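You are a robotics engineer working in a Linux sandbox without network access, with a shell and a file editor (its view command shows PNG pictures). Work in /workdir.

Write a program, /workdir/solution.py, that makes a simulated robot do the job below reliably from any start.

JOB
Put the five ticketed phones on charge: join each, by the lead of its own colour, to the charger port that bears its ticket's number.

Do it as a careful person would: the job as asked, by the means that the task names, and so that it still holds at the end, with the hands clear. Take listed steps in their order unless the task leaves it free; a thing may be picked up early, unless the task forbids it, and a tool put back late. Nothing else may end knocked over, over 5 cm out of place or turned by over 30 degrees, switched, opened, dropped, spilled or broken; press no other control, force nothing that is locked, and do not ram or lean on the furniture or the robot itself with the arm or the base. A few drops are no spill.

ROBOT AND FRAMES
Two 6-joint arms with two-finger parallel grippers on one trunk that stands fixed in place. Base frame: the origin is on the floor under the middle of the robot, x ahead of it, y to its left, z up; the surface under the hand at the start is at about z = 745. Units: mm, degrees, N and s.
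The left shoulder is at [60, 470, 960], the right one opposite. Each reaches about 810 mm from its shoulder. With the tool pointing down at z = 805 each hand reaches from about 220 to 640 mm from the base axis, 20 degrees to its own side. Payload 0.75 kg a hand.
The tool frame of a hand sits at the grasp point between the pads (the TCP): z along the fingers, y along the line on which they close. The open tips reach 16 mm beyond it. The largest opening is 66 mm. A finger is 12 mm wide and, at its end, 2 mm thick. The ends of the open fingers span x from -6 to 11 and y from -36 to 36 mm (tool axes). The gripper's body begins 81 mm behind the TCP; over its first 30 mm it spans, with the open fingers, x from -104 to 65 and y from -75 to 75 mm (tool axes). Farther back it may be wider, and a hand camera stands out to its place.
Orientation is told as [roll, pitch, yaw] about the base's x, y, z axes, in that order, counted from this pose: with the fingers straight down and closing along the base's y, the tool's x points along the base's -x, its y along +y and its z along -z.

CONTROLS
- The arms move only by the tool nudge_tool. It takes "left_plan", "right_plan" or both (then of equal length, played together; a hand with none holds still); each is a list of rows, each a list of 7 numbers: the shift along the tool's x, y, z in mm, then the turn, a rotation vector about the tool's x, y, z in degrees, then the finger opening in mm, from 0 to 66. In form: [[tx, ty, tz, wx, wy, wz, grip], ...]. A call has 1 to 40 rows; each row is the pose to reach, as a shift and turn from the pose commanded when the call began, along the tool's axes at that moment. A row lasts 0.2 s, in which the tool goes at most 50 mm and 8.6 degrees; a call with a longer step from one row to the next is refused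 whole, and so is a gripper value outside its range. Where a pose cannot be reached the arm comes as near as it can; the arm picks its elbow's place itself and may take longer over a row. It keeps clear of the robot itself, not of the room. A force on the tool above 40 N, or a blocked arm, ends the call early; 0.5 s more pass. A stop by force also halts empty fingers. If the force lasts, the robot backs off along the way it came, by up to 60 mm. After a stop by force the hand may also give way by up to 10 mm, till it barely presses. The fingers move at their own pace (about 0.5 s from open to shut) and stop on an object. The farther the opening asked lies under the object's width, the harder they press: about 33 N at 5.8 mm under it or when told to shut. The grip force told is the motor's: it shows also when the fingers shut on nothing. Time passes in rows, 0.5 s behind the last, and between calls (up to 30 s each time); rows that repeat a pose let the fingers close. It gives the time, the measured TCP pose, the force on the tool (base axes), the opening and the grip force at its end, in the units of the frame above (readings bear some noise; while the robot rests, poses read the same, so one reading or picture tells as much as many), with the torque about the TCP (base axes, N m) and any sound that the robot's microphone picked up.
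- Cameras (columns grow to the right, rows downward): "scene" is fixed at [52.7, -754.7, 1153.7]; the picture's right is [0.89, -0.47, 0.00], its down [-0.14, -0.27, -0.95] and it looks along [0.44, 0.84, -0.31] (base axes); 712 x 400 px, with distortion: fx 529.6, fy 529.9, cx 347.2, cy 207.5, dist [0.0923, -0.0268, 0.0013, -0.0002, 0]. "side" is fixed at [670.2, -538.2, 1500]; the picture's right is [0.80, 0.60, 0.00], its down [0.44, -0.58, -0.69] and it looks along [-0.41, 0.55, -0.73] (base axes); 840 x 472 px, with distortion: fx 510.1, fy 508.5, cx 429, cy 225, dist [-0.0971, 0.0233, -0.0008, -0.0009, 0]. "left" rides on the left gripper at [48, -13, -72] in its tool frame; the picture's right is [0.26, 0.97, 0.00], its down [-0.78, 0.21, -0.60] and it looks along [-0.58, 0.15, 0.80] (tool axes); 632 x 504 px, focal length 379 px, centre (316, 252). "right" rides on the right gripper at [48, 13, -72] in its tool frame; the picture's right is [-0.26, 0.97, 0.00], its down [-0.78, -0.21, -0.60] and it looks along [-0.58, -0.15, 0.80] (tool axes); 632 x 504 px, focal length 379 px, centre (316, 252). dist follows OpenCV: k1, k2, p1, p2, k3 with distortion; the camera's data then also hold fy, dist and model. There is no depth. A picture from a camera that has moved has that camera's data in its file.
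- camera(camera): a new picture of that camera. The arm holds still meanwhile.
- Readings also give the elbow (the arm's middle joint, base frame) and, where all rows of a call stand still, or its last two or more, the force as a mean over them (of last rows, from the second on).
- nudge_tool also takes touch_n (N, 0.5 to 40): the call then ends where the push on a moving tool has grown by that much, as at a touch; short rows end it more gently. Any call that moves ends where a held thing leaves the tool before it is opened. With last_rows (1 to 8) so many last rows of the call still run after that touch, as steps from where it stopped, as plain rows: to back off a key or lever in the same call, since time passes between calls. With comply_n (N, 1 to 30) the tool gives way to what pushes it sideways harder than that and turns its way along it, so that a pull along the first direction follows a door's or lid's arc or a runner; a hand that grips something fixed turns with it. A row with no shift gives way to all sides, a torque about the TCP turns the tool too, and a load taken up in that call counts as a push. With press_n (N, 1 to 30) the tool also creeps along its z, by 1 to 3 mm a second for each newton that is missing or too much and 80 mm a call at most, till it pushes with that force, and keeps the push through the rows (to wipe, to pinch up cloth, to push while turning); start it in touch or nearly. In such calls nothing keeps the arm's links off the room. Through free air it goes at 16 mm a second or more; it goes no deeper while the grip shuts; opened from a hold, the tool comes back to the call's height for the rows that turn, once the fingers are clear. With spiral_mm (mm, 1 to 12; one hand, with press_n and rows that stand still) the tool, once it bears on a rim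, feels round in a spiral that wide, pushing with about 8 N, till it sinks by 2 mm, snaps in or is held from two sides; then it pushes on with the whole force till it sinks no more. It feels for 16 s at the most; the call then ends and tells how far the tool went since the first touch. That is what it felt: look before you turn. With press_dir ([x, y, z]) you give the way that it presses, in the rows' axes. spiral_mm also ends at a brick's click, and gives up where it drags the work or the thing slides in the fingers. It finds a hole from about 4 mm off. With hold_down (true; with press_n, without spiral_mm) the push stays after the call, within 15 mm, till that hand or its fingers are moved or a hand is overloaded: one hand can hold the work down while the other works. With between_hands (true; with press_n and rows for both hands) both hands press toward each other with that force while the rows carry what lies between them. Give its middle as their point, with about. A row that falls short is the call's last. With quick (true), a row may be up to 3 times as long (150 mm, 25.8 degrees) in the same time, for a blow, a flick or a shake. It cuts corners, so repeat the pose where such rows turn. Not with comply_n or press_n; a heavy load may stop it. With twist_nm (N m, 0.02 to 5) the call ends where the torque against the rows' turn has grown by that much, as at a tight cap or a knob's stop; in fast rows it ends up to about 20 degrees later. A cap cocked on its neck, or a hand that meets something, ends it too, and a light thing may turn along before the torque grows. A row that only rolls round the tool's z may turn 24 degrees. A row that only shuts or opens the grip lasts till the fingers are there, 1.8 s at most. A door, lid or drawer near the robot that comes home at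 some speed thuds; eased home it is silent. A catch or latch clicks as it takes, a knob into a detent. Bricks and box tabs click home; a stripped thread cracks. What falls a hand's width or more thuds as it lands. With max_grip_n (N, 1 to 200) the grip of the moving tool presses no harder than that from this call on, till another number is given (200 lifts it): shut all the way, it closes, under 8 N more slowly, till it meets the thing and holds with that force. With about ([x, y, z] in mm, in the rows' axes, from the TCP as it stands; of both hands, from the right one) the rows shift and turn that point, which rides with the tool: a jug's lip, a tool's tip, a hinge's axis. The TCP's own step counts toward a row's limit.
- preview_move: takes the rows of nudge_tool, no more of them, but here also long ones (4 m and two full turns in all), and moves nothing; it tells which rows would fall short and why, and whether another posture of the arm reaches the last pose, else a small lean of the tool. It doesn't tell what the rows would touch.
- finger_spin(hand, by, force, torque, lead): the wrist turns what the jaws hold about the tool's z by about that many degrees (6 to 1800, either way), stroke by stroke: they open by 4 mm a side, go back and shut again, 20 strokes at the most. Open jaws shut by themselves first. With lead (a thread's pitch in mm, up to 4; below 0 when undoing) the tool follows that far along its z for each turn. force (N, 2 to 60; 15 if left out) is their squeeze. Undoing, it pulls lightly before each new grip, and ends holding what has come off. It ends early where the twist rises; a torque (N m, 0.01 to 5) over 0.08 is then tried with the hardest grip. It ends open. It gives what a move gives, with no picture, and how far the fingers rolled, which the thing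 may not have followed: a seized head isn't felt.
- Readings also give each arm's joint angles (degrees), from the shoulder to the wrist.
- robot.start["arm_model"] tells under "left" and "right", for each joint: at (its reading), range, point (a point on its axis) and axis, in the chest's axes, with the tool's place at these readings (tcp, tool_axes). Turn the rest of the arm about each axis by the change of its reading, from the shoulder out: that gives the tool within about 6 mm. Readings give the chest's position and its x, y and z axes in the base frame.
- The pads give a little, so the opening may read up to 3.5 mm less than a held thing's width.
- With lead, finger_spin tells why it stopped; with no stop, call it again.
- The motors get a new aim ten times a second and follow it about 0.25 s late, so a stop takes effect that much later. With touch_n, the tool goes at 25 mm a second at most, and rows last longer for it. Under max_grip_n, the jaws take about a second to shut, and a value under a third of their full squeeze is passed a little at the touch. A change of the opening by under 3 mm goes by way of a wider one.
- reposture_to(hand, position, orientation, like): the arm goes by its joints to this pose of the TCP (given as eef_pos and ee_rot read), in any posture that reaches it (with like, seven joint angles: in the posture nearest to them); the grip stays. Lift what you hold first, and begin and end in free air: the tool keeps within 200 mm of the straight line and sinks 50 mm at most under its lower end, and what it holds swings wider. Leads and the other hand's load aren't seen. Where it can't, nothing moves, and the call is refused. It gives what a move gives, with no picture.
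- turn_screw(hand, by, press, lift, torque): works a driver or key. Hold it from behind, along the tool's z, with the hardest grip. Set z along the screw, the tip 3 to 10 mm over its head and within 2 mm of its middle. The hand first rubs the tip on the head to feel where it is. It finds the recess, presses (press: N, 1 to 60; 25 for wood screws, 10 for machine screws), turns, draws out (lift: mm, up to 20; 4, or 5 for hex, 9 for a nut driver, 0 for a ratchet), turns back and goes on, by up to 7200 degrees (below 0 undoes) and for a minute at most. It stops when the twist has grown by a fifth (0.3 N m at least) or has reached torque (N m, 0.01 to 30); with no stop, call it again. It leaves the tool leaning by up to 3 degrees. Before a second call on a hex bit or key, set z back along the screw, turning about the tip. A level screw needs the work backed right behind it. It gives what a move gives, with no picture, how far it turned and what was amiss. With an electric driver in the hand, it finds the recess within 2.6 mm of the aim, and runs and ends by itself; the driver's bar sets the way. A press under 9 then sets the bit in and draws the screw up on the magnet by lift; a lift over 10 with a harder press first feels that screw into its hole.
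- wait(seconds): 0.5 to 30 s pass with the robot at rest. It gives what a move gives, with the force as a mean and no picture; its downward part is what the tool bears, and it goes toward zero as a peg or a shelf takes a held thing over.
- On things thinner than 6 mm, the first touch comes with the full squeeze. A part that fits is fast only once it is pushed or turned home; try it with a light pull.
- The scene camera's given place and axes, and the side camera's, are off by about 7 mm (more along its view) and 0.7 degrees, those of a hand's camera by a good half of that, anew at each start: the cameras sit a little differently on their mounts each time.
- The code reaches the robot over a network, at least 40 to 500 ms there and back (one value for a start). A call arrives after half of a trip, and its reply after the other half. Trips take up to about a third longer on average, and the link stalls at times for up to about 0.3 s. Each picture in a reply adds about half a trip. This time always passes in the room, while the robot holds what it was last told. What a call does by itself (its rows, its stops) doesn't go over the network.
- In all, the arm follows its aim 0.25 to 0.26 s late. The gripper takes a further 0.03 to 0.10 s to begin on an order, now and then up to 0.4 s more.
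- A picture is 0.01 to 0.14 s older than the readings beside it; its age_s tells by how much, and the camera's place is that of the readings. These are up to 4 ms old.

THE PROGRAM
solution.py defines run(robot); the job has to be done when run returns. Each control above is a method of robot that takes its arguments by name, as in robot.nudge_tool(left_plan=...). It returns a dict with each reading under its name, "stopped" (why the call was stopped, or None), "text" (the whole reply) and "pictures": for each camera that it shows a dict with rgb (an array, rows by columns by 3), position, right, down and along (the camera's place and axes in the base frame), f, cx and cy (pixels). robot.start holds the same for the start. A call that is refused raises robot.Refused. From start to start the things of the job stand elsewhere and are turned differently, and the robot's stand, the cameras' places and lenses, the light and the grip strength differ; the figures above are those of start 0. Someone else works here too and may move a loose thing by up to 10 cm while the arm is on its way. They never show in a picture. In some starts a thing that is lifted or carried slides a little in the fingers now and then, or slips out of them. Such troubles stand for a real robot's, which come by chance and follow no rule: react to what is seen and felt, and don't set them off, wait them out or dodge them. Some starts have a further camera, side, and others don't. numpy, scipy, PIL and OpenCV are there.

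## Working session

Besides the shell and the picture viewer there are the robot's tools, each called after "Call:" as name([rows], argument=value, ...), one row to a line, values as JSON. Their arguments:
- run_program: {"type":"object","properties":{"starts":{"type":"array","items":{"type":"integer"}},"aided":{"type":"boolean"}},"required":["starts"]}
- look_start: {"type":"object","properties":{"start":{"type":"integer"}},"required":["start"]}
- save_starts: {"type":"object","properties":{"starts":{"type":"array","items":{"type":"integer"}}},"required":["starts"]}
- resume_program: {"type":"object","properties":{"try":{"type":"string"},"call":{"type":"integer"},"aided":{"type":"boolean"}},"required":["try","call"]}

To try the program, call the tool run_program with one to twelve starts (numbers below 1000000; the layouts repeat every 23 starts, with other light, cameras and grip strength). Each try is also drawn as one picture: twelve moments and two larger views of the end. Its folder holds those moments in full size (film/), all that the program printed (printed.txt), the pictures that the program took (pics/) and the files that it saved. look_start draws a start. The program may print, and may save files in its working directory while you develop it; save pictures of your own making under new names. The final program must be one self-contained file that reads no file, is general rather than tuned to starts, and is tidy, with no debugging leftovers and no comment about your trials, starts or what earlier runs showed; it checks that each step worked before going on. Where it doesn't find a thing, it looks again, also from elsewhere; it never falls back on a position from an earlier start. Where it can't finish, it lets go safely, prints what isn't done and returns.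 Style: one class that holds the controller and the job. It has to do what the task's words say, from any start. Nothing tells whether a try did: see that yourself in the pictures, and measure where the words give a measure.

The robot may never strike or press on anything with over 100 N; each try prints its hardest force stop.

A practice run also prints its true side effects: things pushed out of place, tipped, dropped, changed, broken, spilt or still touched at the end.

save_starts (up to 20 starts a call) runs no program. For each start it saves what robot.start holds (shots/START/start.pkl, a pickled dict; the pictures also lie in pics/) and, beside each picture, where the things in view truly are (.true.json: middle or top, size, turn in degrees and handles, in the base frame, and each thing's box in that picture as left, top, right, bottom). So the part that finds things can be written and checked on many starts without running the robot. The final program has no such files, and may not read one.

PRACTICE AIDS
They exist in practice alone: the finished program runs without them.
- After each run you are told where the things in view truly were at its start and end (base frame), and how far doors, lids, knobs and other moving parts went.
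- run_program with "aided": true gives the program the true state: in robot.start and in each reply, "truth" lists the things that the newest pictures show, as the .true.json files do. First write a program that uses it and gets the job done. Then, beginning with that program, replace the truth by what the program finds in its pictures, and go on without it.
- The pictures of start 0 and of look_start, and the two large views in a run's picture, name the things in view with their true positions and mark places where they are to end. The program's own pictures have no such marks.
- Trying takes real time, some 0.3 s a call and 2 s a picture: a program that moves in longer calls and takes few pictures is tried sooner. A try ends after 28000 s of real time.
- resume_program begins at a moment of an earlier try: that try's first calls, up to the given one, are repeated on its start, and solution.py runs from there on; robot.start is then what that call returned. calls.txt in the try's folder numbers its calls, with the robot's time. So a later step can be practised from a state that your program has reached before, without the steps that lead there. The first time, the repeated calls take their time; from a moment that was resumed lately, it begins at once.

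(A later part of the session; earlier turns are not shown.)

View /workdir/tmp/m.png

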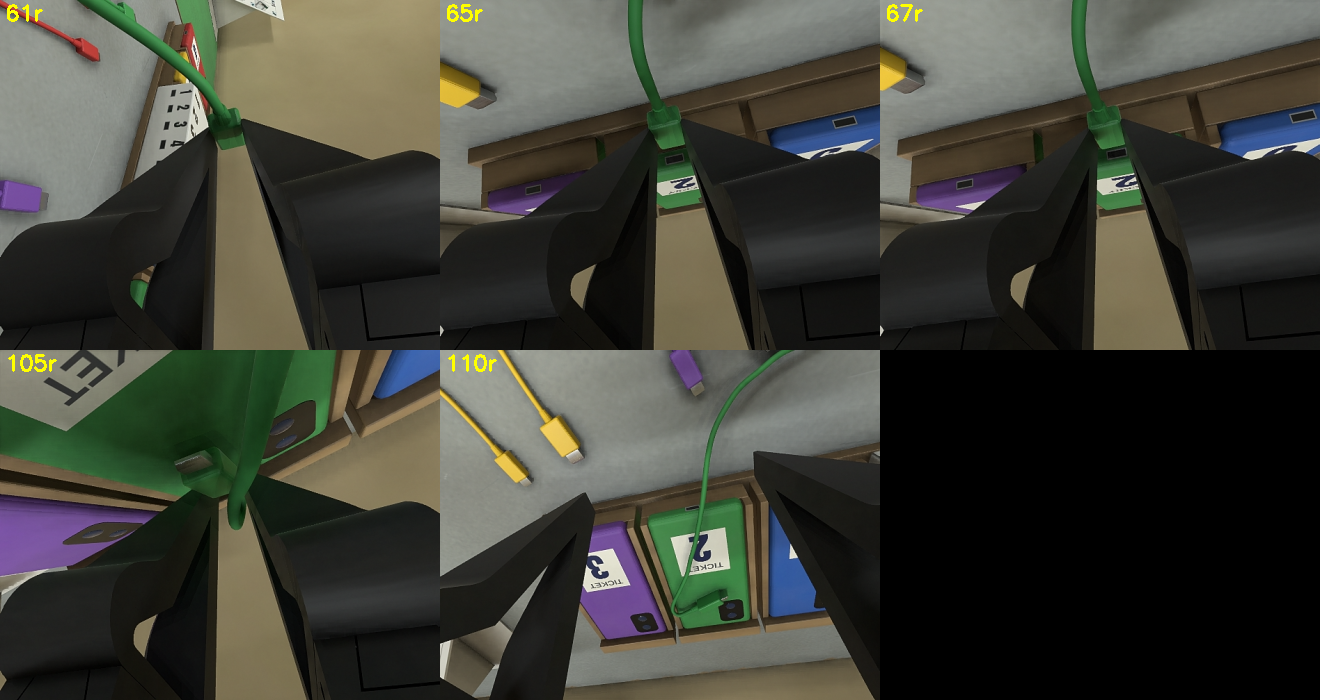

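```bash
cd /workdir && cp -r src tmp/src_023 && wc -l src/* && cat src/a_head.py src/b_arm.py
```

```text
  474 src/a_head.py
  274 src/b_arm.py
  156 src/c_sight.py
  240 src/d_things.py
  645 src/e_job.py
 1789 total
"""Joins each ticketed phone, by the lead of its colour, to the charger port of its number.

Lengths are in mm. Places are told in the rack's frame: its origin lies on the table under the
middle of the charger's front, x points into the ports, y to the left and z up. A plug's frame
lies where its nose leaves its body, with x along the nose. Poses are 4 x 4 matrices.
"""
import contextlib
import itertools
from types import SimpleNamespace

import cv2
import numpy as np
from scipy.optimize import linear_sum_assignment
from scipy.spatial.transform import Rotation

DEG = np.pi / 180

# The rack: five phone bays beside a charger with five ports.
BAYS = (-310, -220, -130, 130, 220)
PORTS = (-62, -31, 0, 31, 62)
HOLE_HEIGHT = 40.0
CHARGER = ((1, -80, 0), (108, 80, 67))
PHONE = (152, 78, 14)
TICKET = (41.4, 23.33, 21.22)  # how far behind its phone's front its middle lies, and half its length and width

# The plugs: the body's length, width and height, the nose's, the radius of the body's edges, and how far
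# (degrees) a hand may be canted sideways at their holes.
PLUGS = {
    "large": SimpleNamespace(body=(25.9, 16.7, 8.75), nose=(9.0, 12.0, 4.5), rounding=1.5, cant=25),
    "small": SimpleNamespace(body=(23.8, 12.2, 7.7), nose=(6.3, 8.3, 2.5), rounding=1.25, cant=40),
}
SLEEVE, CABLE = 3.3, 2.25  # radii
GRAZING = 0.12  # a face seen at a flatter angle mirrors the room and loses its colour

# The arms: the joints that move, how far each hangs off its command, and how much of it friction swallows.
JOINTS = [0, 1, 3, 4, 5, 6]
SAG = np.array([0.0, -1.35, -0.45, -0.2, 0.0, 0.1]) * DEG
FRICTION = np.array([0.32, 0.83, 0.5, 0, 0, 0]) * DEG
STIFFNESS = np.array([130, 265, 200, 70, 90, 10]) * 1000.0  # N mm per radian
SMALLEST_STEP, MOST_ROWS = 0.02 * DEG, 40
FINGERTIP = np.array([[9.3, 0, 16.4], [-0.4, 0, 16.4]])
TIPS = np.array([4, 0, 16])
FINGER_HULL = np.r_[FINGERTIP, FINGERTIP + (0, 2, 0), [[22.7, 30.5, -50], [-28.2, 7.6, -60]]]
GRIPPER_BODY = np.array(list(itertools.product((-104, 65), (-75, 75), (-81, -111))))
WRIST = np.array([0, 0, -200, 1.0])  # in the tool's frame
REACH = 588.0  # how far the wrist gets from the shoulder
PAD_GIVE = 0.7
ELBOW, WRIST_BEND, LEAST_BEND = 2, 4, 25 * DEG  # two of the joints, and how far the elbow stays bent
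# How far the joints keep from their limits: in a plan, in a plan to plug in, and on the way.
AMPLE, SCANT, BARE = 3 * DEG, 1.5 * DEG, 0.3 * DEG

# What is estimated for each arm, and how far each part may lie off at first.
OFFSETS, MOUNT, RACK, SLACK = slice(0, 6), slice(6, 12), slice(12, 16), slice(16, 22)
WORKPLACE = (525, 80, 745, 0)  # the rack is sought round this place and heading in the base frame
SLACK_SPREAD = np.array([0.25 * DEG] * 3 + [0.8] * 3)
FIRST_SPREAD = np.r_[[2.5 * DEG] * 6, [0.3 * DEG] * 3, [3.5] * 3, 25, 90, 5, 1.5 * DEG, SLACK_SPREAD]

# Picture channels in which edges are sought, and the classes of a picture's pixels.
LOW, HIGH, WARMTH, CHROMA, TINT = range(5)
DARK, GREY, WOOD, PAINT, OTHER = range(5)
DIMNESS = 0.2  # added to a pixel's brightness before its chroma is divided by it, so that grain is not taken for colour

# The map of the table has one cell per mm; a cell holds the number of a lead or one of these.
MAP_CORNER, MAP_SHAPE = np.array([-430, -470]), (428, 940)
SEAM, FREE, UNSEEN = 5, 6, 7  # a seam is where the colours of two leads run together
LAYERS = (4, 11, 18, 26, 34, 42, 50)  # the heights at which plugs are sought

FIRST_LIFT, TRAVEL_HEIGHT, NEAR_LOOK, WIDE_LOOK = 45.0, 105.0, 125.0, 230.0
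OVER_CABLES = 57.0  # no cable hangs as high as this
ROOM = (-225, -35)  # the strip of the table, between the robot and the rack, in which the hands work freely
SLACK_SPAN = 330.0  # the two ends of a lead may lie this far apart without one dragging the other
LOOSE_END = 70.0  # a plug that is held by its cable farther back than this does not follow the hand
MEETING = (380, 0, 890)  # where, in the base frame, a plug goes from hand to hand
FRONT_LEAN, REAR_LEAN = 12, -33  # how a hand leans (degrees) that holds a plug by its front, and by its rear
TURNS_IN_A_ROW = 8  # how often a plug is tried before the next
MOST_TURNS, PATIENCE = 150, 5000.0  # the tries and the seconds for all of them

# How a hand may stand over what it grips: its lean and cant (degrees), whether it is turned round, and what that costs.
REAR_STANCES = ((REAR_LEAN, 0, False, 0), (-25, 0, False, 0.2), (-18, 0, False, 0.5))
FRONT_STANCES, CABLE_STANCES = ((FRONT_LEAN, 0, False, 0),), ((-25, 0, False, 1.1),)
UPRIGHT_STANCES = tuple((0, cant, reverse, 0.6 + reverse + abs(cant) / 6)
                        for cant in (0, -20, 20) for reverse in (False, True))

# How a plug may have shifted in the fingers: pitch (degrees), along and up.
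HELD_GUESSES = ((0, 0, 0), (0, -5, 0), (0, 5, 0), (0, 0, -4), (-15, 0, 0), (15, 0, 0), (0, 0, 4),
                (-35, 0, 0), (35, 0, 0), (-15, -6, -4), (15, -6, -4))

# Where a nose is tried in turn, to the left of its hole's middle and above it.
FEELING = ((0, 0), (0, 0), (0, -0.8), (0, 0.8), (0.8, 0), (-0.8, 0))
ENTERED = 2.8  # a nose that has got this deep is in its hole
PUSH_FEELING, PUSH_HOME = 9.0, 24.0  # newtons


def frame(turn=(0, 0, 0), shift=(0, 0, 0)):
    """The pose of a rotation vector (radians) and a shift."""
    pose = np.eye(4)
    pose[:3, :3] = cv2.Rodrigues(np.array(turn, float))[0]
    pose[:3, 3] = shift
    return pose


def twist(pose):
    """A pose's rotation vector and shift, in one row."""
    return np.r_[Rotation.from_matrix(pose[:3, :3]).as_rotvec(), pose[:3, 3]]


def nudged(pose, change):
    return pose @ frame(change[:3], change[3:])


def shifted(pose, shift):
    return frame(shift=shift) @ pose


def raised(pose):
    return shifted(pose, (0, 0, max(0, TRAVEL_HEIGHT - pose[2, 3])))


def inverse(pose):
    return np.linalg.inv(pose)


def carry(pose, points):
    return np.asarray(points, float) @ pose[:3, :3].T + pose[:3, 3]


def hand_pose(place, roll=0.0, pitch=0.0, yaw=0.0):
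    """A tool pose, with the angles (degrees) counted from the fingers pointing straight down."""
    pose = frame(shift=place)
    pose[:3, :3] = Rotation.from_euler("xyz", [roll, pitch, yaw], degrees=True).as_matrix() * [-1, 1, -1]
    return pose


def heading(pose):
    return np.arctan2(pose[1, 0], pose[0, 0])


def angles_of(pose):
    return Rotation.from_matrix(pose[:3, :3]).as_euler("xyz", degrees=True)


def level(pose):
    return frame((0, 0, heading(pose)), pose[:3, 3])


def level_poses(x, y, yaw):
    """Poses on the table, from arrays of their places and headings (degrees)."""
    poses = np.tile(np.eye(4), (len(x), 1, 1))
    poses[:, :3, :3], poses[:, :2, 3] = Rotation.from_euler("z", yaw[:, None], degrees=True).as_matrix(), np.c_[x, y]
    return poses


def unit(vectors):
    return vectors / (np.linalg.norm(vectors, axis=-1, keepdims=True) + 1e-9)


def grid(*axes):
    return np.array(list(itertools.product(*axes)), float)


def project(view, camera, points):
    local = (points - camera[:3, 3]) @ camera[:3, :3]
    return local[..., :2] / np.maximum(local[..., 2:], 1.0) * view.focal + view.centre


def sample(image, pixels, outside=0):
    """The image's values at a two-dimensional array of pixels."""
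    way = cv2.INTER_NEAREST if image.dtype == np.uint8 else cv2.INTER_LINEAR
    return cv2.remap(image, np.clip(pixels, -9, 9999).astype(np.float32), None, way, borderValue=outside)


def corners(ends, width, height):
    """The corners of a box that lies along the x axis."""
    return np.array(list(itertools.product(ends, (-width / 2, width / 2), (-height / 2, height / 2))))


def fill(image, view, camera, points, value):
    """Paints the pixels that the hull of some points takes up."""
    if ((points - camera[:3, 3]) @ camera[:3, 2]).min() > 15:
        cv2.fillConvexPoly(image, cv2.convexHull(np.int32(np.round(project(view, camera, points)))), value)
    return image


def blocked(eye, points, low, high):
    """Which points a box hides from the eye."""
    rays = points - eye
    rays[np.abs(rays) < 1e-6] = 1e-6
    near, far = (np.array(low) - eye) / rays, (np.array(high) - eye) / rays
    enter, leave = np.minimum(near, far).max(1), np.maximum(near, far).min(1)
    return (enter < leave) & (enter < 0.999) & (leave > 0)


def slope(function, at, steps):
    """A function's value and its derivatives."""
    value = function(at)
    return value, np.array([(function(at + step) - value) / step.sum() for step in np.diag(steps)]).T


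def edges_of(segments):
    """Points along straight edges.

    A segment is: its two ends, the side on which the channel's value is higher, the normal of the
    face that must be in sight, the channel, the number of points and the radius of its rounding.
    """
    rows = []
    for start, end, higher, face, channel, count, radius in segments:
        start, span = np.array(start, float), np.subtract(end, start)
        rows += [(start + span * (k + 0.5) / count, unit(span), higher, face, channel, radius) for k in range(count)]
    names = ("point", "tangent", "higher", "face", "channel", "radius")
    return SimpleNamespace(**{name: np.array(column) for name, column in zip(names, zip(*rows))})


def rack_edges(eye, taken):
    """The rack's sharp edges as seen from the eye, without the holes in which a plug sits."""
    front, up, segments = (-1, 0, 0), (0, 0, 1), []

    def rectangle(middle, first, second, face, sign, channel, counts):
        middle, first, second = np.array([middle, first, second], float)
        for (along, across), count in zip(((first, second), (second, first)), counts):
            for side in (middle - across, middle + across):
                higher = sign * unit(side - middle)
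                segments.append((side - 0.7 * along, side + 0.7 * along, higher, face, channel, count, 0))

    def closely(y):
        return (8, 6) if np.linalg.norm(eye - (0, y, HOLE_HEIGHT)) < 160 else (4, 2)

    for y in set(PORTS) - taken:
        rectangle((0, y, HOLE_HEIGHT), (0, 6.74, 0), (0, 0, 2.94), front, 1, LOW, closely(y))
    for y in set(BAYS) - taken:
        rectangle((0, y, HOLE_HEIGHT), (0, 4.64, 0), (0, 0, 1.64), front, 1, HIGH, closely(y))
    for y in BAYS:
        rectangle((TICKET[0], y, 47), (0, TICKET[2], 0), (TICKET[1], 0, 0), up, -1, LOW, (5, 5))
    for y, side in itertools.product(BAYS, (-1, 1)):
        segments.append(((4.16, y + side * 10, 36.97), (4.16, y + side * 30, 36.97), (1, 0, 1), front, CHROMA, 4, 2.9))
        if y + side * 90 in BAYS:
            gap = y + side * 42.32
            segments.append(((4.54, gap, 17), (4.54, gap, 31), (0, -side, 0), front, HIGH, 3, 0))
    for side in (-1, 1):
        if eye[1] * side < 78:
            y = side * 79.93
            segments.append(((3.2, y, 19), (3.2, y, 45), (0, -side, 0), front, LOW, 5, 3.1))
            segments.append(((10, y, 66.85), (100, y, 66.85), (0, -side, 0), up, LOW, 6, 3.1))
    segments.append(((3.06, -76, 15.7), (3.06, 76, 15.7), (1, 0, 1), front, LOW, 16, 3.1))
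    segments.append(((106.9, -76, 66.85), (106.9, 76, 66.85), (-1, 0, -1), up, LOW, 8, 3.1))
    segments.append(((0.67, -350, 0.48), (0.67, 260, 0.48), (1, 0, 1), front, WARMTH, 60, 0))
    edges = edges_of(segments)
    edges.shown = (np.sum(unit(eye - edges.point) * edges.face, 1) > 0.15) & ~blocked(eye, edges.point, *CHARGER)
    return edges


def rack_patches():
    """Points on the rack's faces, and the class of colour that each shows."""
    patches = []
    for y in BAYS:
        patches += [(x, y + side, 47, PAINT) for x in (8, 75, 95) for side in (-25, 0, 25)]
        patches += [(x, y + side, 47, PAINT) for x in (22, 40, 58) for side in (-29, 29)]
        patches += [(x, y + side, 47, GREY) for x in (22, 40, 58) for side in (-17, 17)]
        for z, kind in ((40, PAINT), (27, WOOD), (15, WOOD)):
            patches += [(0, y + side, z, kind) for side in (-25, -12, 12, 25)]
    for y in np.linspace(-77, 77, 11):
        patches += [(1, y, 18, GREY), (1, y, 29, GREY), (100, y, 68, GREY), (45, y, 68, GREY)]
    for y in PORTS:
        patches += [(0, y + side, 40, DARK if abs(side) < 5 else GREY) for side in (-11, -4, 0, 4, 11)]
    for y in np.linspace(-340, 250, 40):
        patches += [(-1, y, 5, WOOD), (-7, y, 0, GREY)]
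    patches = np.array(patches)
    return patches[:, :3], patches[:, 3].astype(int)


def phone_pose(bay, drawn, tipped):
    """The pose of the middle of a phone's front, drawn so far out of its bay: level, or tipped onto the table."""
    bed = HOLE_HEIGHT - PHONE[2] / 2
    tilt = np.arcsin(bed / drawn) if tipped else 0
    return frame((0, -tilt, 0), (0, bay, bed)) @ frame(shift=(-drawn, 0, PHONE[2] / 2))


def phone_stencil():
    """Points on a phone's back, in pairs across its outline and its ticket's: first those that show its colour."""
    pairs = []
    for way, part, side in itertools.product((0.5, 1.5, 3, 6), np.linspace(-0.8, 0.8, 5), (-1, 1)):
        middle, length, width = TICKET
        pairs.append([(middle + side * (length + out), part * width) for out in (way, -way)])
        pairs.append([(middle + part * length, side * (width + out)) for out in (way, -way)])
        if way > 1:
            pairs.append([(PHONE[0] * (1 + part) / 2, side * (PHONE[1] / 2 - out)) for out in (way, -way)])
        if way > 1 and side > 0:
            pairs.append([(PHONE[0] - out, part * PHONE[1] / 2) for out in (way, -way)])
    return np.insert(np.transpose(pairs, (1, 0, 2)), 2, PHONE[2] / 2, 2)


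def finger_edges(width):
    """The outline of the open fingers, in the tool's frame."""
    segments = []
    for side in (-1, 1):
        for start, end, higher, count in (((7.8, 0.03, 16.49), (1.2, -0.1, 16.2), (0, -1, 0.3), 8),
                                          ((-2.72, 0.54, 10), (-17.28, 4.59, -30), (-1, -1, 0), 16),
                                          ((10.15, 3.89, 12), (15.05, 14.35, -12.3), (1, 0.3, 0.8), 16)):
            start, end = np.add([start, end], (0, width / 2, 0)) * (1, side, 1)
            segments.append((start, end, np.multiply(higher, (1, side, 1)), (0, 0, 0), HIGH, count, 0))
    edges = edges_of(segments)
    edges.shown = np.ones(len(edges.point), bool)
    return edges


def plug_edges(eye, size, in_hand=None, opening=0):
    """The outline of a plug's coloured body as seen from the eye, in the plug's frame."""
    length, nose = size.body[0], np.array(size.nose)
    middle, half = np.array([-length / 2, 0, 0]), np.array(size.body) / 2 - size.rounding
    segments = []
    for along, first, second in ((0, 1, 2), (1, 2, 0), (2, 0, 1)):
        span = np.eye(3)[along] * half[along]
        for signs in itertools.product((-1, 1), repeat=2):
            out = np.zeros(3)
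            out[[first, second]] = signs
            corner = middle + out * half
            facing = unit(eye - corner) * out - GRAZING
            if facing[first] * facing[second] < 0:
< truncated lines 325-465 >
...lying thing of that height, with the pads that far behind its origin."""
    pose = hand_pose((0, 0, 0), pitch=lean, yaw=180 * reverse)
    pose[2, 3] = min(2.0, height - 4) - height / 2 - carry(pose, FINGERTIP)[:, 2].min()
    pad = carry(pose, (4, 0, 0))
    pose[0, 3] = -behind - pad[0] - pose[0, 2] * (1.5 - pad[2]) / pose[2, 2]
    return pose


def canted(grip, cant, width):
    """A grip on a lying thing of that width, leant sideways (degrees), with its lower finger kept off the table."""
    return frame((cant * DEG, 0, 0), (0, 0, abs(np.sin(cant * DEG)) * max(width / 2 - 4, 0))) @ grip


def finger_points(opening):
    """Points along the edges of both fingers, in the tool's frame."""
    edges = np.linspace(FINGER_HULL[:4], FINGER_HULL[[4, 5, 4, 5]], 8).reshape(-1, 3) + (0, opening / 2, 0)
    return np.r_[edges, edges * (1, -1, 1)]


class ChargingJob:
    """The controller of both arms, their sight, and the job."""

    def __init__(self, robot):
        self.robot = robot
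        self.arms = [self.new_arm("left", 1), self.new_arm("right", -1)]
        self.random = np.random.default_rng(0)
        self.leads, self.plugs, self.views = [], [], []
        self.time, self.snapped, self.popped = 0.0, False, False
        self.troubles = (RuntimeError, ValueError, cv2.error, robot.Refused)
        self.table = np.full(MAP_SHAPE, UNSEEN, np.uint8)

    # ------------------------------------------------------------------ the arms

    def new_arm(self, name, side):
        start = self.robot.start
        model, chest = start["arm_model"][name], frame(shift=start["chest position"])
        chest[:3, :3] = Rotation.from_matrix(np.transpose(start["chest axes"])).as_matrix()
        home = frame(shift=model["tcp"])
        home[:3, :3] = Rotation.from_matrix(np.transpose(model["tool_axes"])).as_matrix()
        state = np.zeros(len(FIRST_SPREAD))
        state[RACK] = WORKPLACE
        arm = SimpleNamespace(
            name=name, side=side, home=chest @ home, rest=np.array(model["at"])[JOINTS] * DEG,
            axes=unit(np.array(model["axis"])[JOINTS]) @ chest[:3, :3].T,
            pivots=carry(chest, np.array(model["point"])[JOINTS]), limits=np.array(model["range"])[JOINTS].T * DEG,
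            state=state, covariance=np.diag(FIRST_SPREAD ** 2), white=None, held=None, grip=66.0,
            parked=False, located=False)
        arm.limits[0, ELBOW] = LEAST_BEND
        arm.mount = inverse(arm.home) @ self.camera_reading(start["pictures"][name])
        arm.joints = arm.last_seen = arm.rest
        self.take_readings(arm, start)
        arm.command = arm.joints + self.softness(arm, arm.joints)[0]
        return arm

    @staticmethod
    def camera_reading(picture):
        pose = frame(shift=picture["position"])
        pose[:3, :3] = Rotation.from_matrix(np.transpose([picture[k] for k in ("right", "down", "along")])).as_matrix()
        return pose

    @staticmethod
    def forward(arm, joints):
        """The tool's pose in the base frame, and how it turns and shifts with each joint."""
        pose, axes, pivots = np.eye(4), [], []
        for axis, pivot, angle in zip(arm.axes, arm.pivots, joints - arm.rest):
            axes.append(pose[:3, :3] @ axis)
            pivots.append(carry(pose, pivot))
            turn = frame(axis * angle)
            turn[:3, 3] = pivot - turn[:3, :3] @ pivot
            pose = pose @ turn
        pose = pose @ arm.home
        return pose, np.c_[axes, np.cross(axes, pose[:3, 3] - pivots)].T

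    def backward(self, arm, goal, joints):
        """The joint angles near the given ones that put the tool at a pose in the base frame, and the miss."""
        weights = np.array([200, 200, 200, 1, 1, 1])
        for _ in range(40):
            pose, jacobian = self.forward(arm, joints)
            miss = np.r_[twist(goal @ inverse(pose))[:3], goal[:3, 3] - pose[:3, 3]] * weights
            if np.abs(miss).max() < 0.01:
                break
            jacobian = jacobian * weights[:, None]
            step = np.linalg.solve(jacobian.T @ jacobian + 20 * np.eye(6), jacobian.T @ miss)
            joints = joints + step / max(1, np.abs(step).max() / 0.3)
        return joints, np.linalg.norm(miss)

    def take_readings(self, arm, reply):
        reading = hand_pose(reply[arm.name + "_eef_pos"], *reply[arm.name + "_ee_rot"])
        arm.joints = self.backward(arm, reading, np.array(reply[arm.name + "_joint angles"])[JOINTS] * DEG)[0]
        arm.width = reply[arm.name + "_gripper_width"]
        arm.force = np.array(reply[arm.name + "_wrist_force"])

    @staticmethod
    def rack(state):
        """The rack's pose in the base frame."""
        return frame((0, 0, state[RACK][3]), state[RACK][:3])

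    def tool(self, arm, state=None):
        """Where the tool truly is."""
        state = arm.state if state is None else state
        return nudged(inverse(self.rack(state)) @ self.forward(arm, arm.joints + state[OFFSETS])[0], state[SLACK])

    def mount(self, arm, state=None):
        """Where the camera truly sits on the tool."""
        return nudged(arm.mount, (arm.state if state is None else state)[MOUNT])

    def camera(self, arm, state=None):
        return self.tool(arm, state) @ self.mount(arm, state)

    def joints_for(self, arm, pose, near, margin):
        """The joint readings at which the tool truly has a pose, or None if it is out of reach."""
        offsets = arm.state[OFFSETS]
        goal = self.rack(arm.state) @ pose @ inverse(nudged(np.eye(4), arm.state[SLACK]))
        joints, miss = self.backward(arm, goal, near + offsets)
        joints = joints - offsets
        inside = np.all((joints > arm.limits[0] + margin) & (joints < arm.limits[1] - margin))
        return joints if miss < 0.5 and inside else None

    def route(self, arm, goals, stride, margin=BARE, leeway=40, start=None):
        """Joint readings along straight lines through the goals, or None if they leave the arm's reach.

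        Where a line lies just out of reach, it is drawn in toward the shoulder, by the leeway at the most.
        """
        here, joints = start or (self.tool(arm), arm.joints)
        path, shoulder = [], carry(inverse(self.rack(arm.state)), arm.pivots[1])
        for goal in goals:
            change = twist(inverse(here) @ goal)
            count = int(max(np.linalg.norm(change[3:]) / stride, np.linalg.norm(change[:3]) / (6 * DEG))) + 1
            for part in np.arange(1, count + 1) / count:
                pose = nudged(here, change * part)
                inward = unit((shoulder - (pose @ WRIST)[:3]) * (1, 1, 0))
                tries = (self.joints_for(arm, shifted(pose, inward * way), joints, margin)
                         for way in range(0, leeway + 1, 2))
                joints = next((each for each in tries if each is not None), None)
                if joints is None:
                    return None
                path.append(joints)
            here = goal
        return path

    def softness(self, arm, joints):
        """The sag and the friction of each joint; the shoulder's grow with the arm's reach."""
        wrist, load = self.forward(arm, joints)[0] @ WRIST, np.ones(6)
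        load[1] = np.hypot(*(wrist[:2] - arm.pivots[1][:2])) / 500
        return SAG * load, FRICTION * load

    def move(self, arm, *goals, stride=30.0, grip=None):
        """Takes the tool along straight lines through the goals."""
        path = self.route(arm, goals, stride)
        if path is None:
            raise RuntimeError(f"the {arm.name} hand cannot reach that far")
        if grip is not None:
            arm.grip = float(grip)
        self.glide(arm, path)

    def glide(self, arm, path):
        """Runs through joint readings, and eases to a halt."""
        path = [arm.joints, *path]
        while np.abs(path[-1] - path[-2])[:3].max() > 0.5 * DEG:
            path.insert(-1, 0.45 * path[-2] + 0.55 * path[-1])
        for piece in np.array_split(path[1:], len(path) // 30 + 1):
            self.follow(arm, piece)

    def follow(self, arm, path):
        """Runs through joint readings; each joint is sent beyond its aim by what its friction swallows."""
        before = reached = arm.joints
        play = arm.command - before - self.softness(arm, before)[0]
        commands, way, run = [arm.command], np.zeros(6), np.zeros(6)
        for aim in path:
            step = np.where(np.abs(aim - reached) > SMALLEST_STEP, aim - reached, 0)
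            run = np.where(step * way < 0, 0, run) + np.abs(step)
            reached, way = reached + step, np.where(step != 0, np.sign(step), way)
            sag, friction = self.softness(arm, aim)
            beyond = np.maximum(friction - 0.08 * DEG, way * play) * (FRICTION > 0)
            commands.append(np.where(way != 0, reached + sag + way * beyond, arm.command))
        self.send(arm, commands[1:])
        sag, friction = self.softness(arm, arm.joints)
        went = arm.joints - before
        play = np.clip(commands[-1] - arm.joints - sag, -friction - 0.4 * DEG, friction + 0.4 * DEG)
        sliding = (run > 0.5 * DEG) | (went * way > 0.1 * DEG)
        arm.command = arm.joints + sag + np.where(sliding & (FRICTION > 0), way * friction, play)

    def send(self, arm, commands):
        """Sends the motors through a list of aims, as rows of shifts and turns."""
        poses = [self.forward(arm, arm.command)[0]]
        for command in (*commands, commands[-1]):
            change = twist(inverse(poses[-1]) @ self.forward(arm, command)[0])
            count = int(max(np.linalg.norm(change[3:]) / 49, np.linalg.norm(change[:3]) / (8.4 * DEG))) + 1
            poses += [nudged(poses[-1], change * part) for part in np.arange(1, count + 1) / count]
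        for first in range(0, len(poses) - 1, MOST_ROWS):
            rows = [twist(inverse(poses[first]) @ pose) for pose in poses[first + 1:][:MOST_ROWS]]
            self.nudge(arm, [[*row[3:].tolist(), *(row[:3] / DEG).tolist(), arm.grip] for row in rows])
        arm.command = commands[-1]

    def leverage(self, arm, point):
        """Where a point that rides with the tool is, and how it shifts with each joint."""
        at, shift = slope(lambda state: carry(self.tool(arm, state), point), arm.state, FIRST_SPREAD * 1e-3)
        return at, shift[:, OFFSETS]

    def trim(self, arm, point, place):
        """A small step of the three large joints that takes a point, which rides with the tool, to a place."""
        at, shift = self.leverage(arm, point)
        step = np.linalg.solve(shift[:, :3], place - at)
        self.follow(arm, [arm.joints + np.r_[step / max(1, np.abs(step).max() / (3 * DEG)), 0, 0, 0]])

    def settle(self, arm, goal, tolerance):
        """Trims the fingertips to their place in a pose; gives how far they stay above it.

        The tolerance tells how far they may lie off: along, across, above and below.
        """
        place = carry(goal, TIPS)
        for count in range(4):
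            along, across, up = (carry(self.tool(arm), TIPS) - place) @ level(goal)[:3, :3]
            there = np.all(np.less((abs(along), abs(across), up, -up), tolerance))
            if there or count == 3 or (count and arm.force[2] > 6):
                break
            self.trim(arm, TIPS, place + (0, 0, up if -tolerance[3] < up < 0 else 0))
        if max(abs(along), abs(across)) > 7:
            raise RuntimeError(f"the {arm.name} hand did not get to its place")
        return up

    def nudge(self, arm, rows):
        reply = self.robot.nudge_tool(**{arm.name + "_plan": rows})
        for each in self.arms:
            self.take_readings(each, reply)
        self.listen(reply)
        self.time = reply["time"]
        if reply["stopped"]:
            arm.command = arm.joints + self.softness(arm, arm.joints)[0]
            raise RuntimeError(f"the {arm.name} hand was stopped: {reply['stopped']}")

    def listen(self, reply):
        self.snapped |= "snap" in reply["text"]
        self.popped |= "pop" in reply["text"]

    def set_grip(self, arm, width):
        arm.grip = float(width)
        self.nudge(arm, [[0, 0, 0, 0, 0, 0, arm.grip]] * 2)

    # ------------------------------------------------------------------ getting about

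    def other(self, arm):
        return self.arms[arm is self.arms[0]]

    def from_base(self, arm, place, **angles):
        return hand_pose(np.subtract(place, arm.state[RACK][:3]), **angles)

    def ready_pose(self, arm):
        return self.from_base(arm, (360, 220 * arm.side, 900))

    def spare_reach(self, arm, poses):
        """About how much farther the arm could stretch than it has to for some poses."""
        wrists = (self.rack(arm.state) @ poses @ WRIST)[..., :3]
        return REACH - np.linalg.norm(wrists - arm.pivots[1], axis=-1)

    def ease(self, arm, pose, margin=AMPLE):
        """How far (degrees) the wrist stays from lying straight on its way down to a pose; 0 if out of reach."""
        if self.spare_reach(arm, pose) < -15:
            return 0
        ready = self.ready_pose(arm)
        path = self.route(arm, (raised(pose), pose), 60, margin, 0, (ready, self.joints_for(arm, ready, arm.rest, 0)))
        return 0 if path is None else max(np.min(path, 0)[WRIST_BEND] / DEG, 0)

    def has_room(self, pose, opening):
        """Whether a hand at this pose stays clear of the rack and of the plugs in it."""
        x, y, z = carry(pose, np.r_[finger_points(opening), GRIPPER_BODY]).T
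        hits = (x > -2) & (z < np.where(np.abs(y) < CHARGER[1][1] + 10, CHARGER[1][2], HOLE_HEIGHT + PHONE[2]) + 5)
        for plug in self.plugs:
            hits |= plug.seated & (x > -38) & (np.abs(y - plug.hole) < 14) & (z < HOLE_HEIGHT + 9)
        return not hits.any()

    def travel(self, arm, goal, grip=None):
        """Goes up, across and down to a pose, with the other hand out of the way."""
        self.park(self.other(arm))
        arm.parked = False
        here, there = raised(self.tool(arm)), raised(goal)
        halfway = hand_pose((here + there)[:3, 3] / 2, yaw=-30 * arm.side)
        for detour, bend in (([], 12), ([halfway], 8), ([], 5), ([halfway], 2), ([self.ready_pose(arm)], 0)):
            path = self.route(arm, (here, *detour, there, goal), 60)
            if path is not None and np.min(path, 0)[WRIST_BEND] > bend * DEG:
                break
        self.move(arm, here, *detour, there, goal, stride=20 if arm.held else 35, grip=grip)

    def park(self, arm):
        """Lifts a hand and takes it aside by its joints, which works from any posture."""
        if not arm.parked:
            up = self.route(arm, [raised(self.tool(arm))], 40) or [arm.joints - (0, 10 * DEG, 0, 0, 0, 0)]
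            aside = self.joints_for(arm, self.from_base(arm, (320, 370 * arm.side, 960)), arm.rest, 0)
            count = int(np.max(np.abs(aside - up[-1]) / DEG / (3, 3, 4, 5, 5, 5))) + 2
            self.glide(arm, [*up[:-1], *np.linspace(up[-1], aside, count)])
            arm.parked = True
```

```bash
cd /workdir && cat src/c_sight.py
```

```text
    # ------------------------------------------------------------------ sight

    def new_view(self, arm, picture):
        """A picture with the table's grey made white, split into channels and classes of colour."""
        rgb = cv2.GaussianBlur(np.asarray(picture["rgb"], np.float32), (0, 0), 0.7)
        if arm.white is None:
            high, low = rgb.max(2), rgb.min(2)
            arm.white = np.median(rgb[(high > 70) & (high < 240) & (low > 0.78 * high)], 0)
        rgb /= arm.white
        hue, saturation, high = cv2.split(cv2.cvtColor(rgb, cv2.COLOR_RGB2HSV))
        chroma = saturation * high
        classes = np.full(hue.shape, OTHER, np.uint8)
        classes[(saturation < 0.15) & (high > 0.55)] = GREY
        classes[(np.abs(hue - 30) < 8) & (saturation > 0.25) & (saturation < 0.62) & (high > 0.25)] = WOOD
        brownish = (hue > 13) & (hue < 60) & ((hue < 38) | (saturation < 0.5))
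        classes[(saturation > 0.3) & (high > 0.3) & ~brownish] = PAINT
        classes[(high < 0.5) & (chroma < 0.09)] = DARK
        view = SimpleNamespace(focal=picture["f"], centre=np.array([picture["cx"], picture["cy"]]), hue=hue,
                               channels=[high - chroma, high, (rgb[..., 0] - rgb[..., 2]) * 1.5, chroma, None],
                               classes=classes, size=np.array(hue.shape[::-1]))
        view.covered = self.finger_mask(arm, view)
        return view

    def finger_mask(self, arm, view):
        """The pixels that the hand itself, or the plug in it, takes up."""
        hulls = [(FINGER_HULL + (0, arm.width / 2, 0)) * (1, side, 1) for side in (-1, 1)]
        hulls = [np.int32(project(view, self.mount(arm), hull)) for hull in hulls]
        mask = cv2.morphologyEx(np.uint8(view.classes == DARK), cv2.MORPH_OPEN, np.ones((25, 25)))
        mask[:max(hull[0, 1] for hull in hulls) + 15] = 0
        for hull in hulls:
            cv2.fillConvexPoly(mask, cv2.convexHull(hull), 1)
        mask = cv2.dilate(mask, np.ones((5, 5)))
        if arm.held:
            (length, width, height), nose = arm.held.size.body, arm.held.size.nose
            for box in (corners((-length - 40, 0), width, height), corners((0, nose[0]), *nose[1:])):
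                fill(mask, view, self.mount(arm), carry(arm.held.in_hand, box), 1)
        return mask

    def look(self, arm):
        """Takes a picture, and corrects the arm's estimate by what it shows of the rack."""
        reply = self.robot.camera(camera=arm.name)
        self.listen(reply)
        picture = reply["pictures"][arm.name]
        arm.joints = self.backward(arm, self.camera_reading(picture) @ inverse(arm.mount), arm.joints)[0]
        view = self.new_view(arm, picture)
        self.age_estimate(arm)
        view.rack_points = self.sight_rack(arm, view)
        view.camera = self.camera(arm)
        return view

    def age_estimate(self, arm):
        """The slack of the joints is the less known, the farther they have moved."""
        kept = np.ones(len(arm.state))
        kept[SLACK] = 0.97 * np.exp(-np.linalg.norm(arm.joints - arm.last_seen) / (70 * DEG))
        arm.state, arm.last_seen = arm.state * kept, arm.joints
        arm.covariance = arm.covariance * np.outer(kept, kept) + np.diag((1 - kept ** 2) * FIRST_SPREAD ** 2)

    @staticmethod
    def match_edges(view, camera, edges, reach, hidden):
        """Seeks each edge point across its edge; gives the points, where they were found and the edges' normals."""
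        outward = unit(np.cross(edges.tangent, edges.point - camera[:3, 3]))
        outward *= -np.sign(np.sum(outward * edges.higher, 1, keepdims=True))
        points = edges.point + outward * edges.radius[:, None]
        pixels = project(view, camera, points)
        normals = unit(project(view, camera, points + edges.tangent) - pixels)[:, ::-1] * (-1, 1)
        normals *= np.sign(np.sum((pixels - project(view, camera, points + outward)) * normals, 1, keepdims=True))
        shown = edges.shown & np.all((pixels > 4) & (pixels < view.size - 5), 1)
        shown &= (points - camera[:3, 3]) @ camera[:3, 2] > 20
        offsets = np.arange(-reach - 1.5, reach + 1.6, 0.5)
        lines = pixels[:, None] + offsets[:, None] * normals[:, None]
        profiles = np.zeros(lines.shape[:2])
        for channel in set(edges.channel):
            profiles[edges.channel == channel] = sample(view.channels[channel], lines[edges.channel == channel])
        rise, offsets = profiles[:, 4:] - profiles[:, :-4], offsets[3:-3]
        best = np.argmax(rise[:, 1:-1] * (1 - 0.4 * (offsets / reach) ** 2), 1)
        left, peak, right = (rise[np.arange(len(rise)), best + k] for k in range(3))
        fraction = np.clip(0.5 * (left - right) / np.minimum(left - 2 * peak + right, -1e-6), -1, 1)
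        hits = pixels + (offsets[best] + 0.5 * fraction)[:, None] * normals
        if hidden is not None:
            shown &= ~sample(hidden, hits[:, None] + np.array([[-2], [0], [2]]) * normals[:, None]).any(1)
        found = shown & (peak > 0.07) & (peak >= np.maximum(left, right))
        return points[found], hits[found], normals[found], shown.sum()

    def fit_edges(self, view, camera_at, edges_from, prior, covariance, guess, reaches, hidden=None):
        """Finds the parameters at which a model's edges lie on those of the picture."""
        information, spread = np.linalg.inv(covariance), np.sqrt(np.diag(covariance))
        result = SimpleNamespace(value=prior, covariance=covariance, agreeing=0, share=0.0)
        for reach in reaches:
            camera = camera_at(guess)
            points, hits, normals, shown = self.match_edges(view, camera, edges_from(camera[:3, 3]), reach, hidden)
            if len(points) < 8:
                return result
            for _ in range(2):
                misses, jacobian = slope(lambda at: np.sum((project(view, camera_at(at), points) - hits) * normals, 1),
                                         guess, spread * 1e-3)
                scale = 0.5 * reach
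                weighted = jacobian.T / (1 + (misses / scale) ** 2) ** 2 / scale ** 2
                system = weighted @ jacobian + information
                guess = guess - np.linalg.solve(system, weighted @ misses + information @ (guess - prior))
        agreeing = np.sum(np.abs(misses) < 1.2)
        return SimpleNamespace(value=guess, covariance=np.linalg.inv(system), agreeing=agreeing, share=agreeing / shown)

    def sight_fingers(self, arm):
        """Finds where the camera sits on the hand, from the outline of the open fingers."""
        view = self.new_view(arm, self.robot.start["pictures"][arm.name])
        view.channels[HIGH] = np.minimum(view.channels[HIGH], 1.0)
        edges, smooth = finger_edges(arm.width), cv2.GaussianBlur(np.minimum(view.channels[HIGH], 0.6), (0, 0), 2)
        shifts = np.array(list(itertools.product(range(-14, 15), range(-14, 15), range(-12, 13, 3))), float)
        points = edges.point - (shifts @ arm.mount[:3, :3].T)[:, None]
        across = unit(np.cross(edges.tangent, edges.point - arm.mount[:3, 3]))
        across *= np.sign(np.sum(across * edges.higher, 1, keepdims=True))
        contrast = sum(side * sample(smooth, project(view, arm.mount, points + side * across), 0.4) for side in (-1, 1))
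        guess = arm.state.copy()
        guess[MOUNT][3:] = shifts[contrast.sum(1).argmax()]
        fit = self.fit_edges(view, lambda state: self.mount(arm, state), lambda eye: edges,
                             arm.state, arm.covariance, guess, (8, 5, 3, 2, 1.5))
        if fit.share > 0.4:
            arm.state, arm.covariance = fit.value, fit.covariance

    def sight_rack(self, arm, view):
        """Corrects the estimate by the rack's edges; gives the number of edge points that agree with it."""
        camera = self.camera(arm)
        _, jacobian = slope(lambda state: twist(inverse(camera) @ self.camera(arm, state)),
                            arm.state, FIRST_SPREAD * 1e-3)
        doubt = jacobian @ arm.covariance @ jacobian.T
        distance = np.hypot(camera[0, 3], camera[2, 3] - HOLE_HEIGHT)
        blur = view.focal * np.sqrt(np.trace(doubt[:3, :3]) + np.trace(doubt[3:, 3:]) / distance ** 2)
        guess, needed, taken = arm.state, 12, {plug.hole for plug in self.plugs if plug.seated}
        if blur > 15:
            guess = guess + arm.covariance @ jacobian.T @ np.linalg.solve(doubt, self.seek_rack(view, camera, doubt))
            needed = 80
        reaches = [reach for reach in (10, 7, 4, 3, 2, 2) if reach < max(4 * blur, 5)]
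        fit = self.fit_edges(view, lambda state: self.camera(arm, state), lambda eye: rack_edges(eye, taken),
                             arm.state, arm.covariance, guess, reaches, view.covered)
        if fit.agreeing < needed or fit.share < 0.45:
            return 0
        arm.state, arm.covariance = fit.value, fit.covariance
        return fit.agreeing

    def seek_rack(self, view, camera, doubt):
        """The change of the camera's pose at which the rack's colours best match the picture."""
        points, kinds = rack_patches()
        local = carry(inverse(camera), points)
        scores = [cv2.GaussianBlur(np.float32((view.classes == kind) * 2.0 - 0.7) * (1 - view.covered), (0, 0), 2)
                  for kind in range(OTHER)]
        changes = self.random.multivariate_normal(np.zeros(6), doubt, 12000)
        for scatter in (0.3, 0.2, 0.12, 0.07, 0.04, 0.02, 0):
            seen = (local - changes[:, None, 3:]) @ Rotation.from_rotvec(changes[:, :3]).as_matrix()
            pixels = project(view, np.eye(4), seen)
            score = sum(sample(image, pixels[:, kinds == kind]).sum(1) for kind, image in enumerate(scores))
            score -= np.sum(changes @ np.linalg.inv(doubt) * changes, 1)
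            best = changes[np.argsort(-score)[:60]]
            spread = np.cov(best.T) * 0.2 + np.diag([0.05] * 3 + [20] * 3) ** 2 * scatter ** 2
            changes = np.r_[best, best.repeat(40, 0) + self.random.multivariate_normal(np.zeros(6), spread, 2400)]
        return best[0]
```

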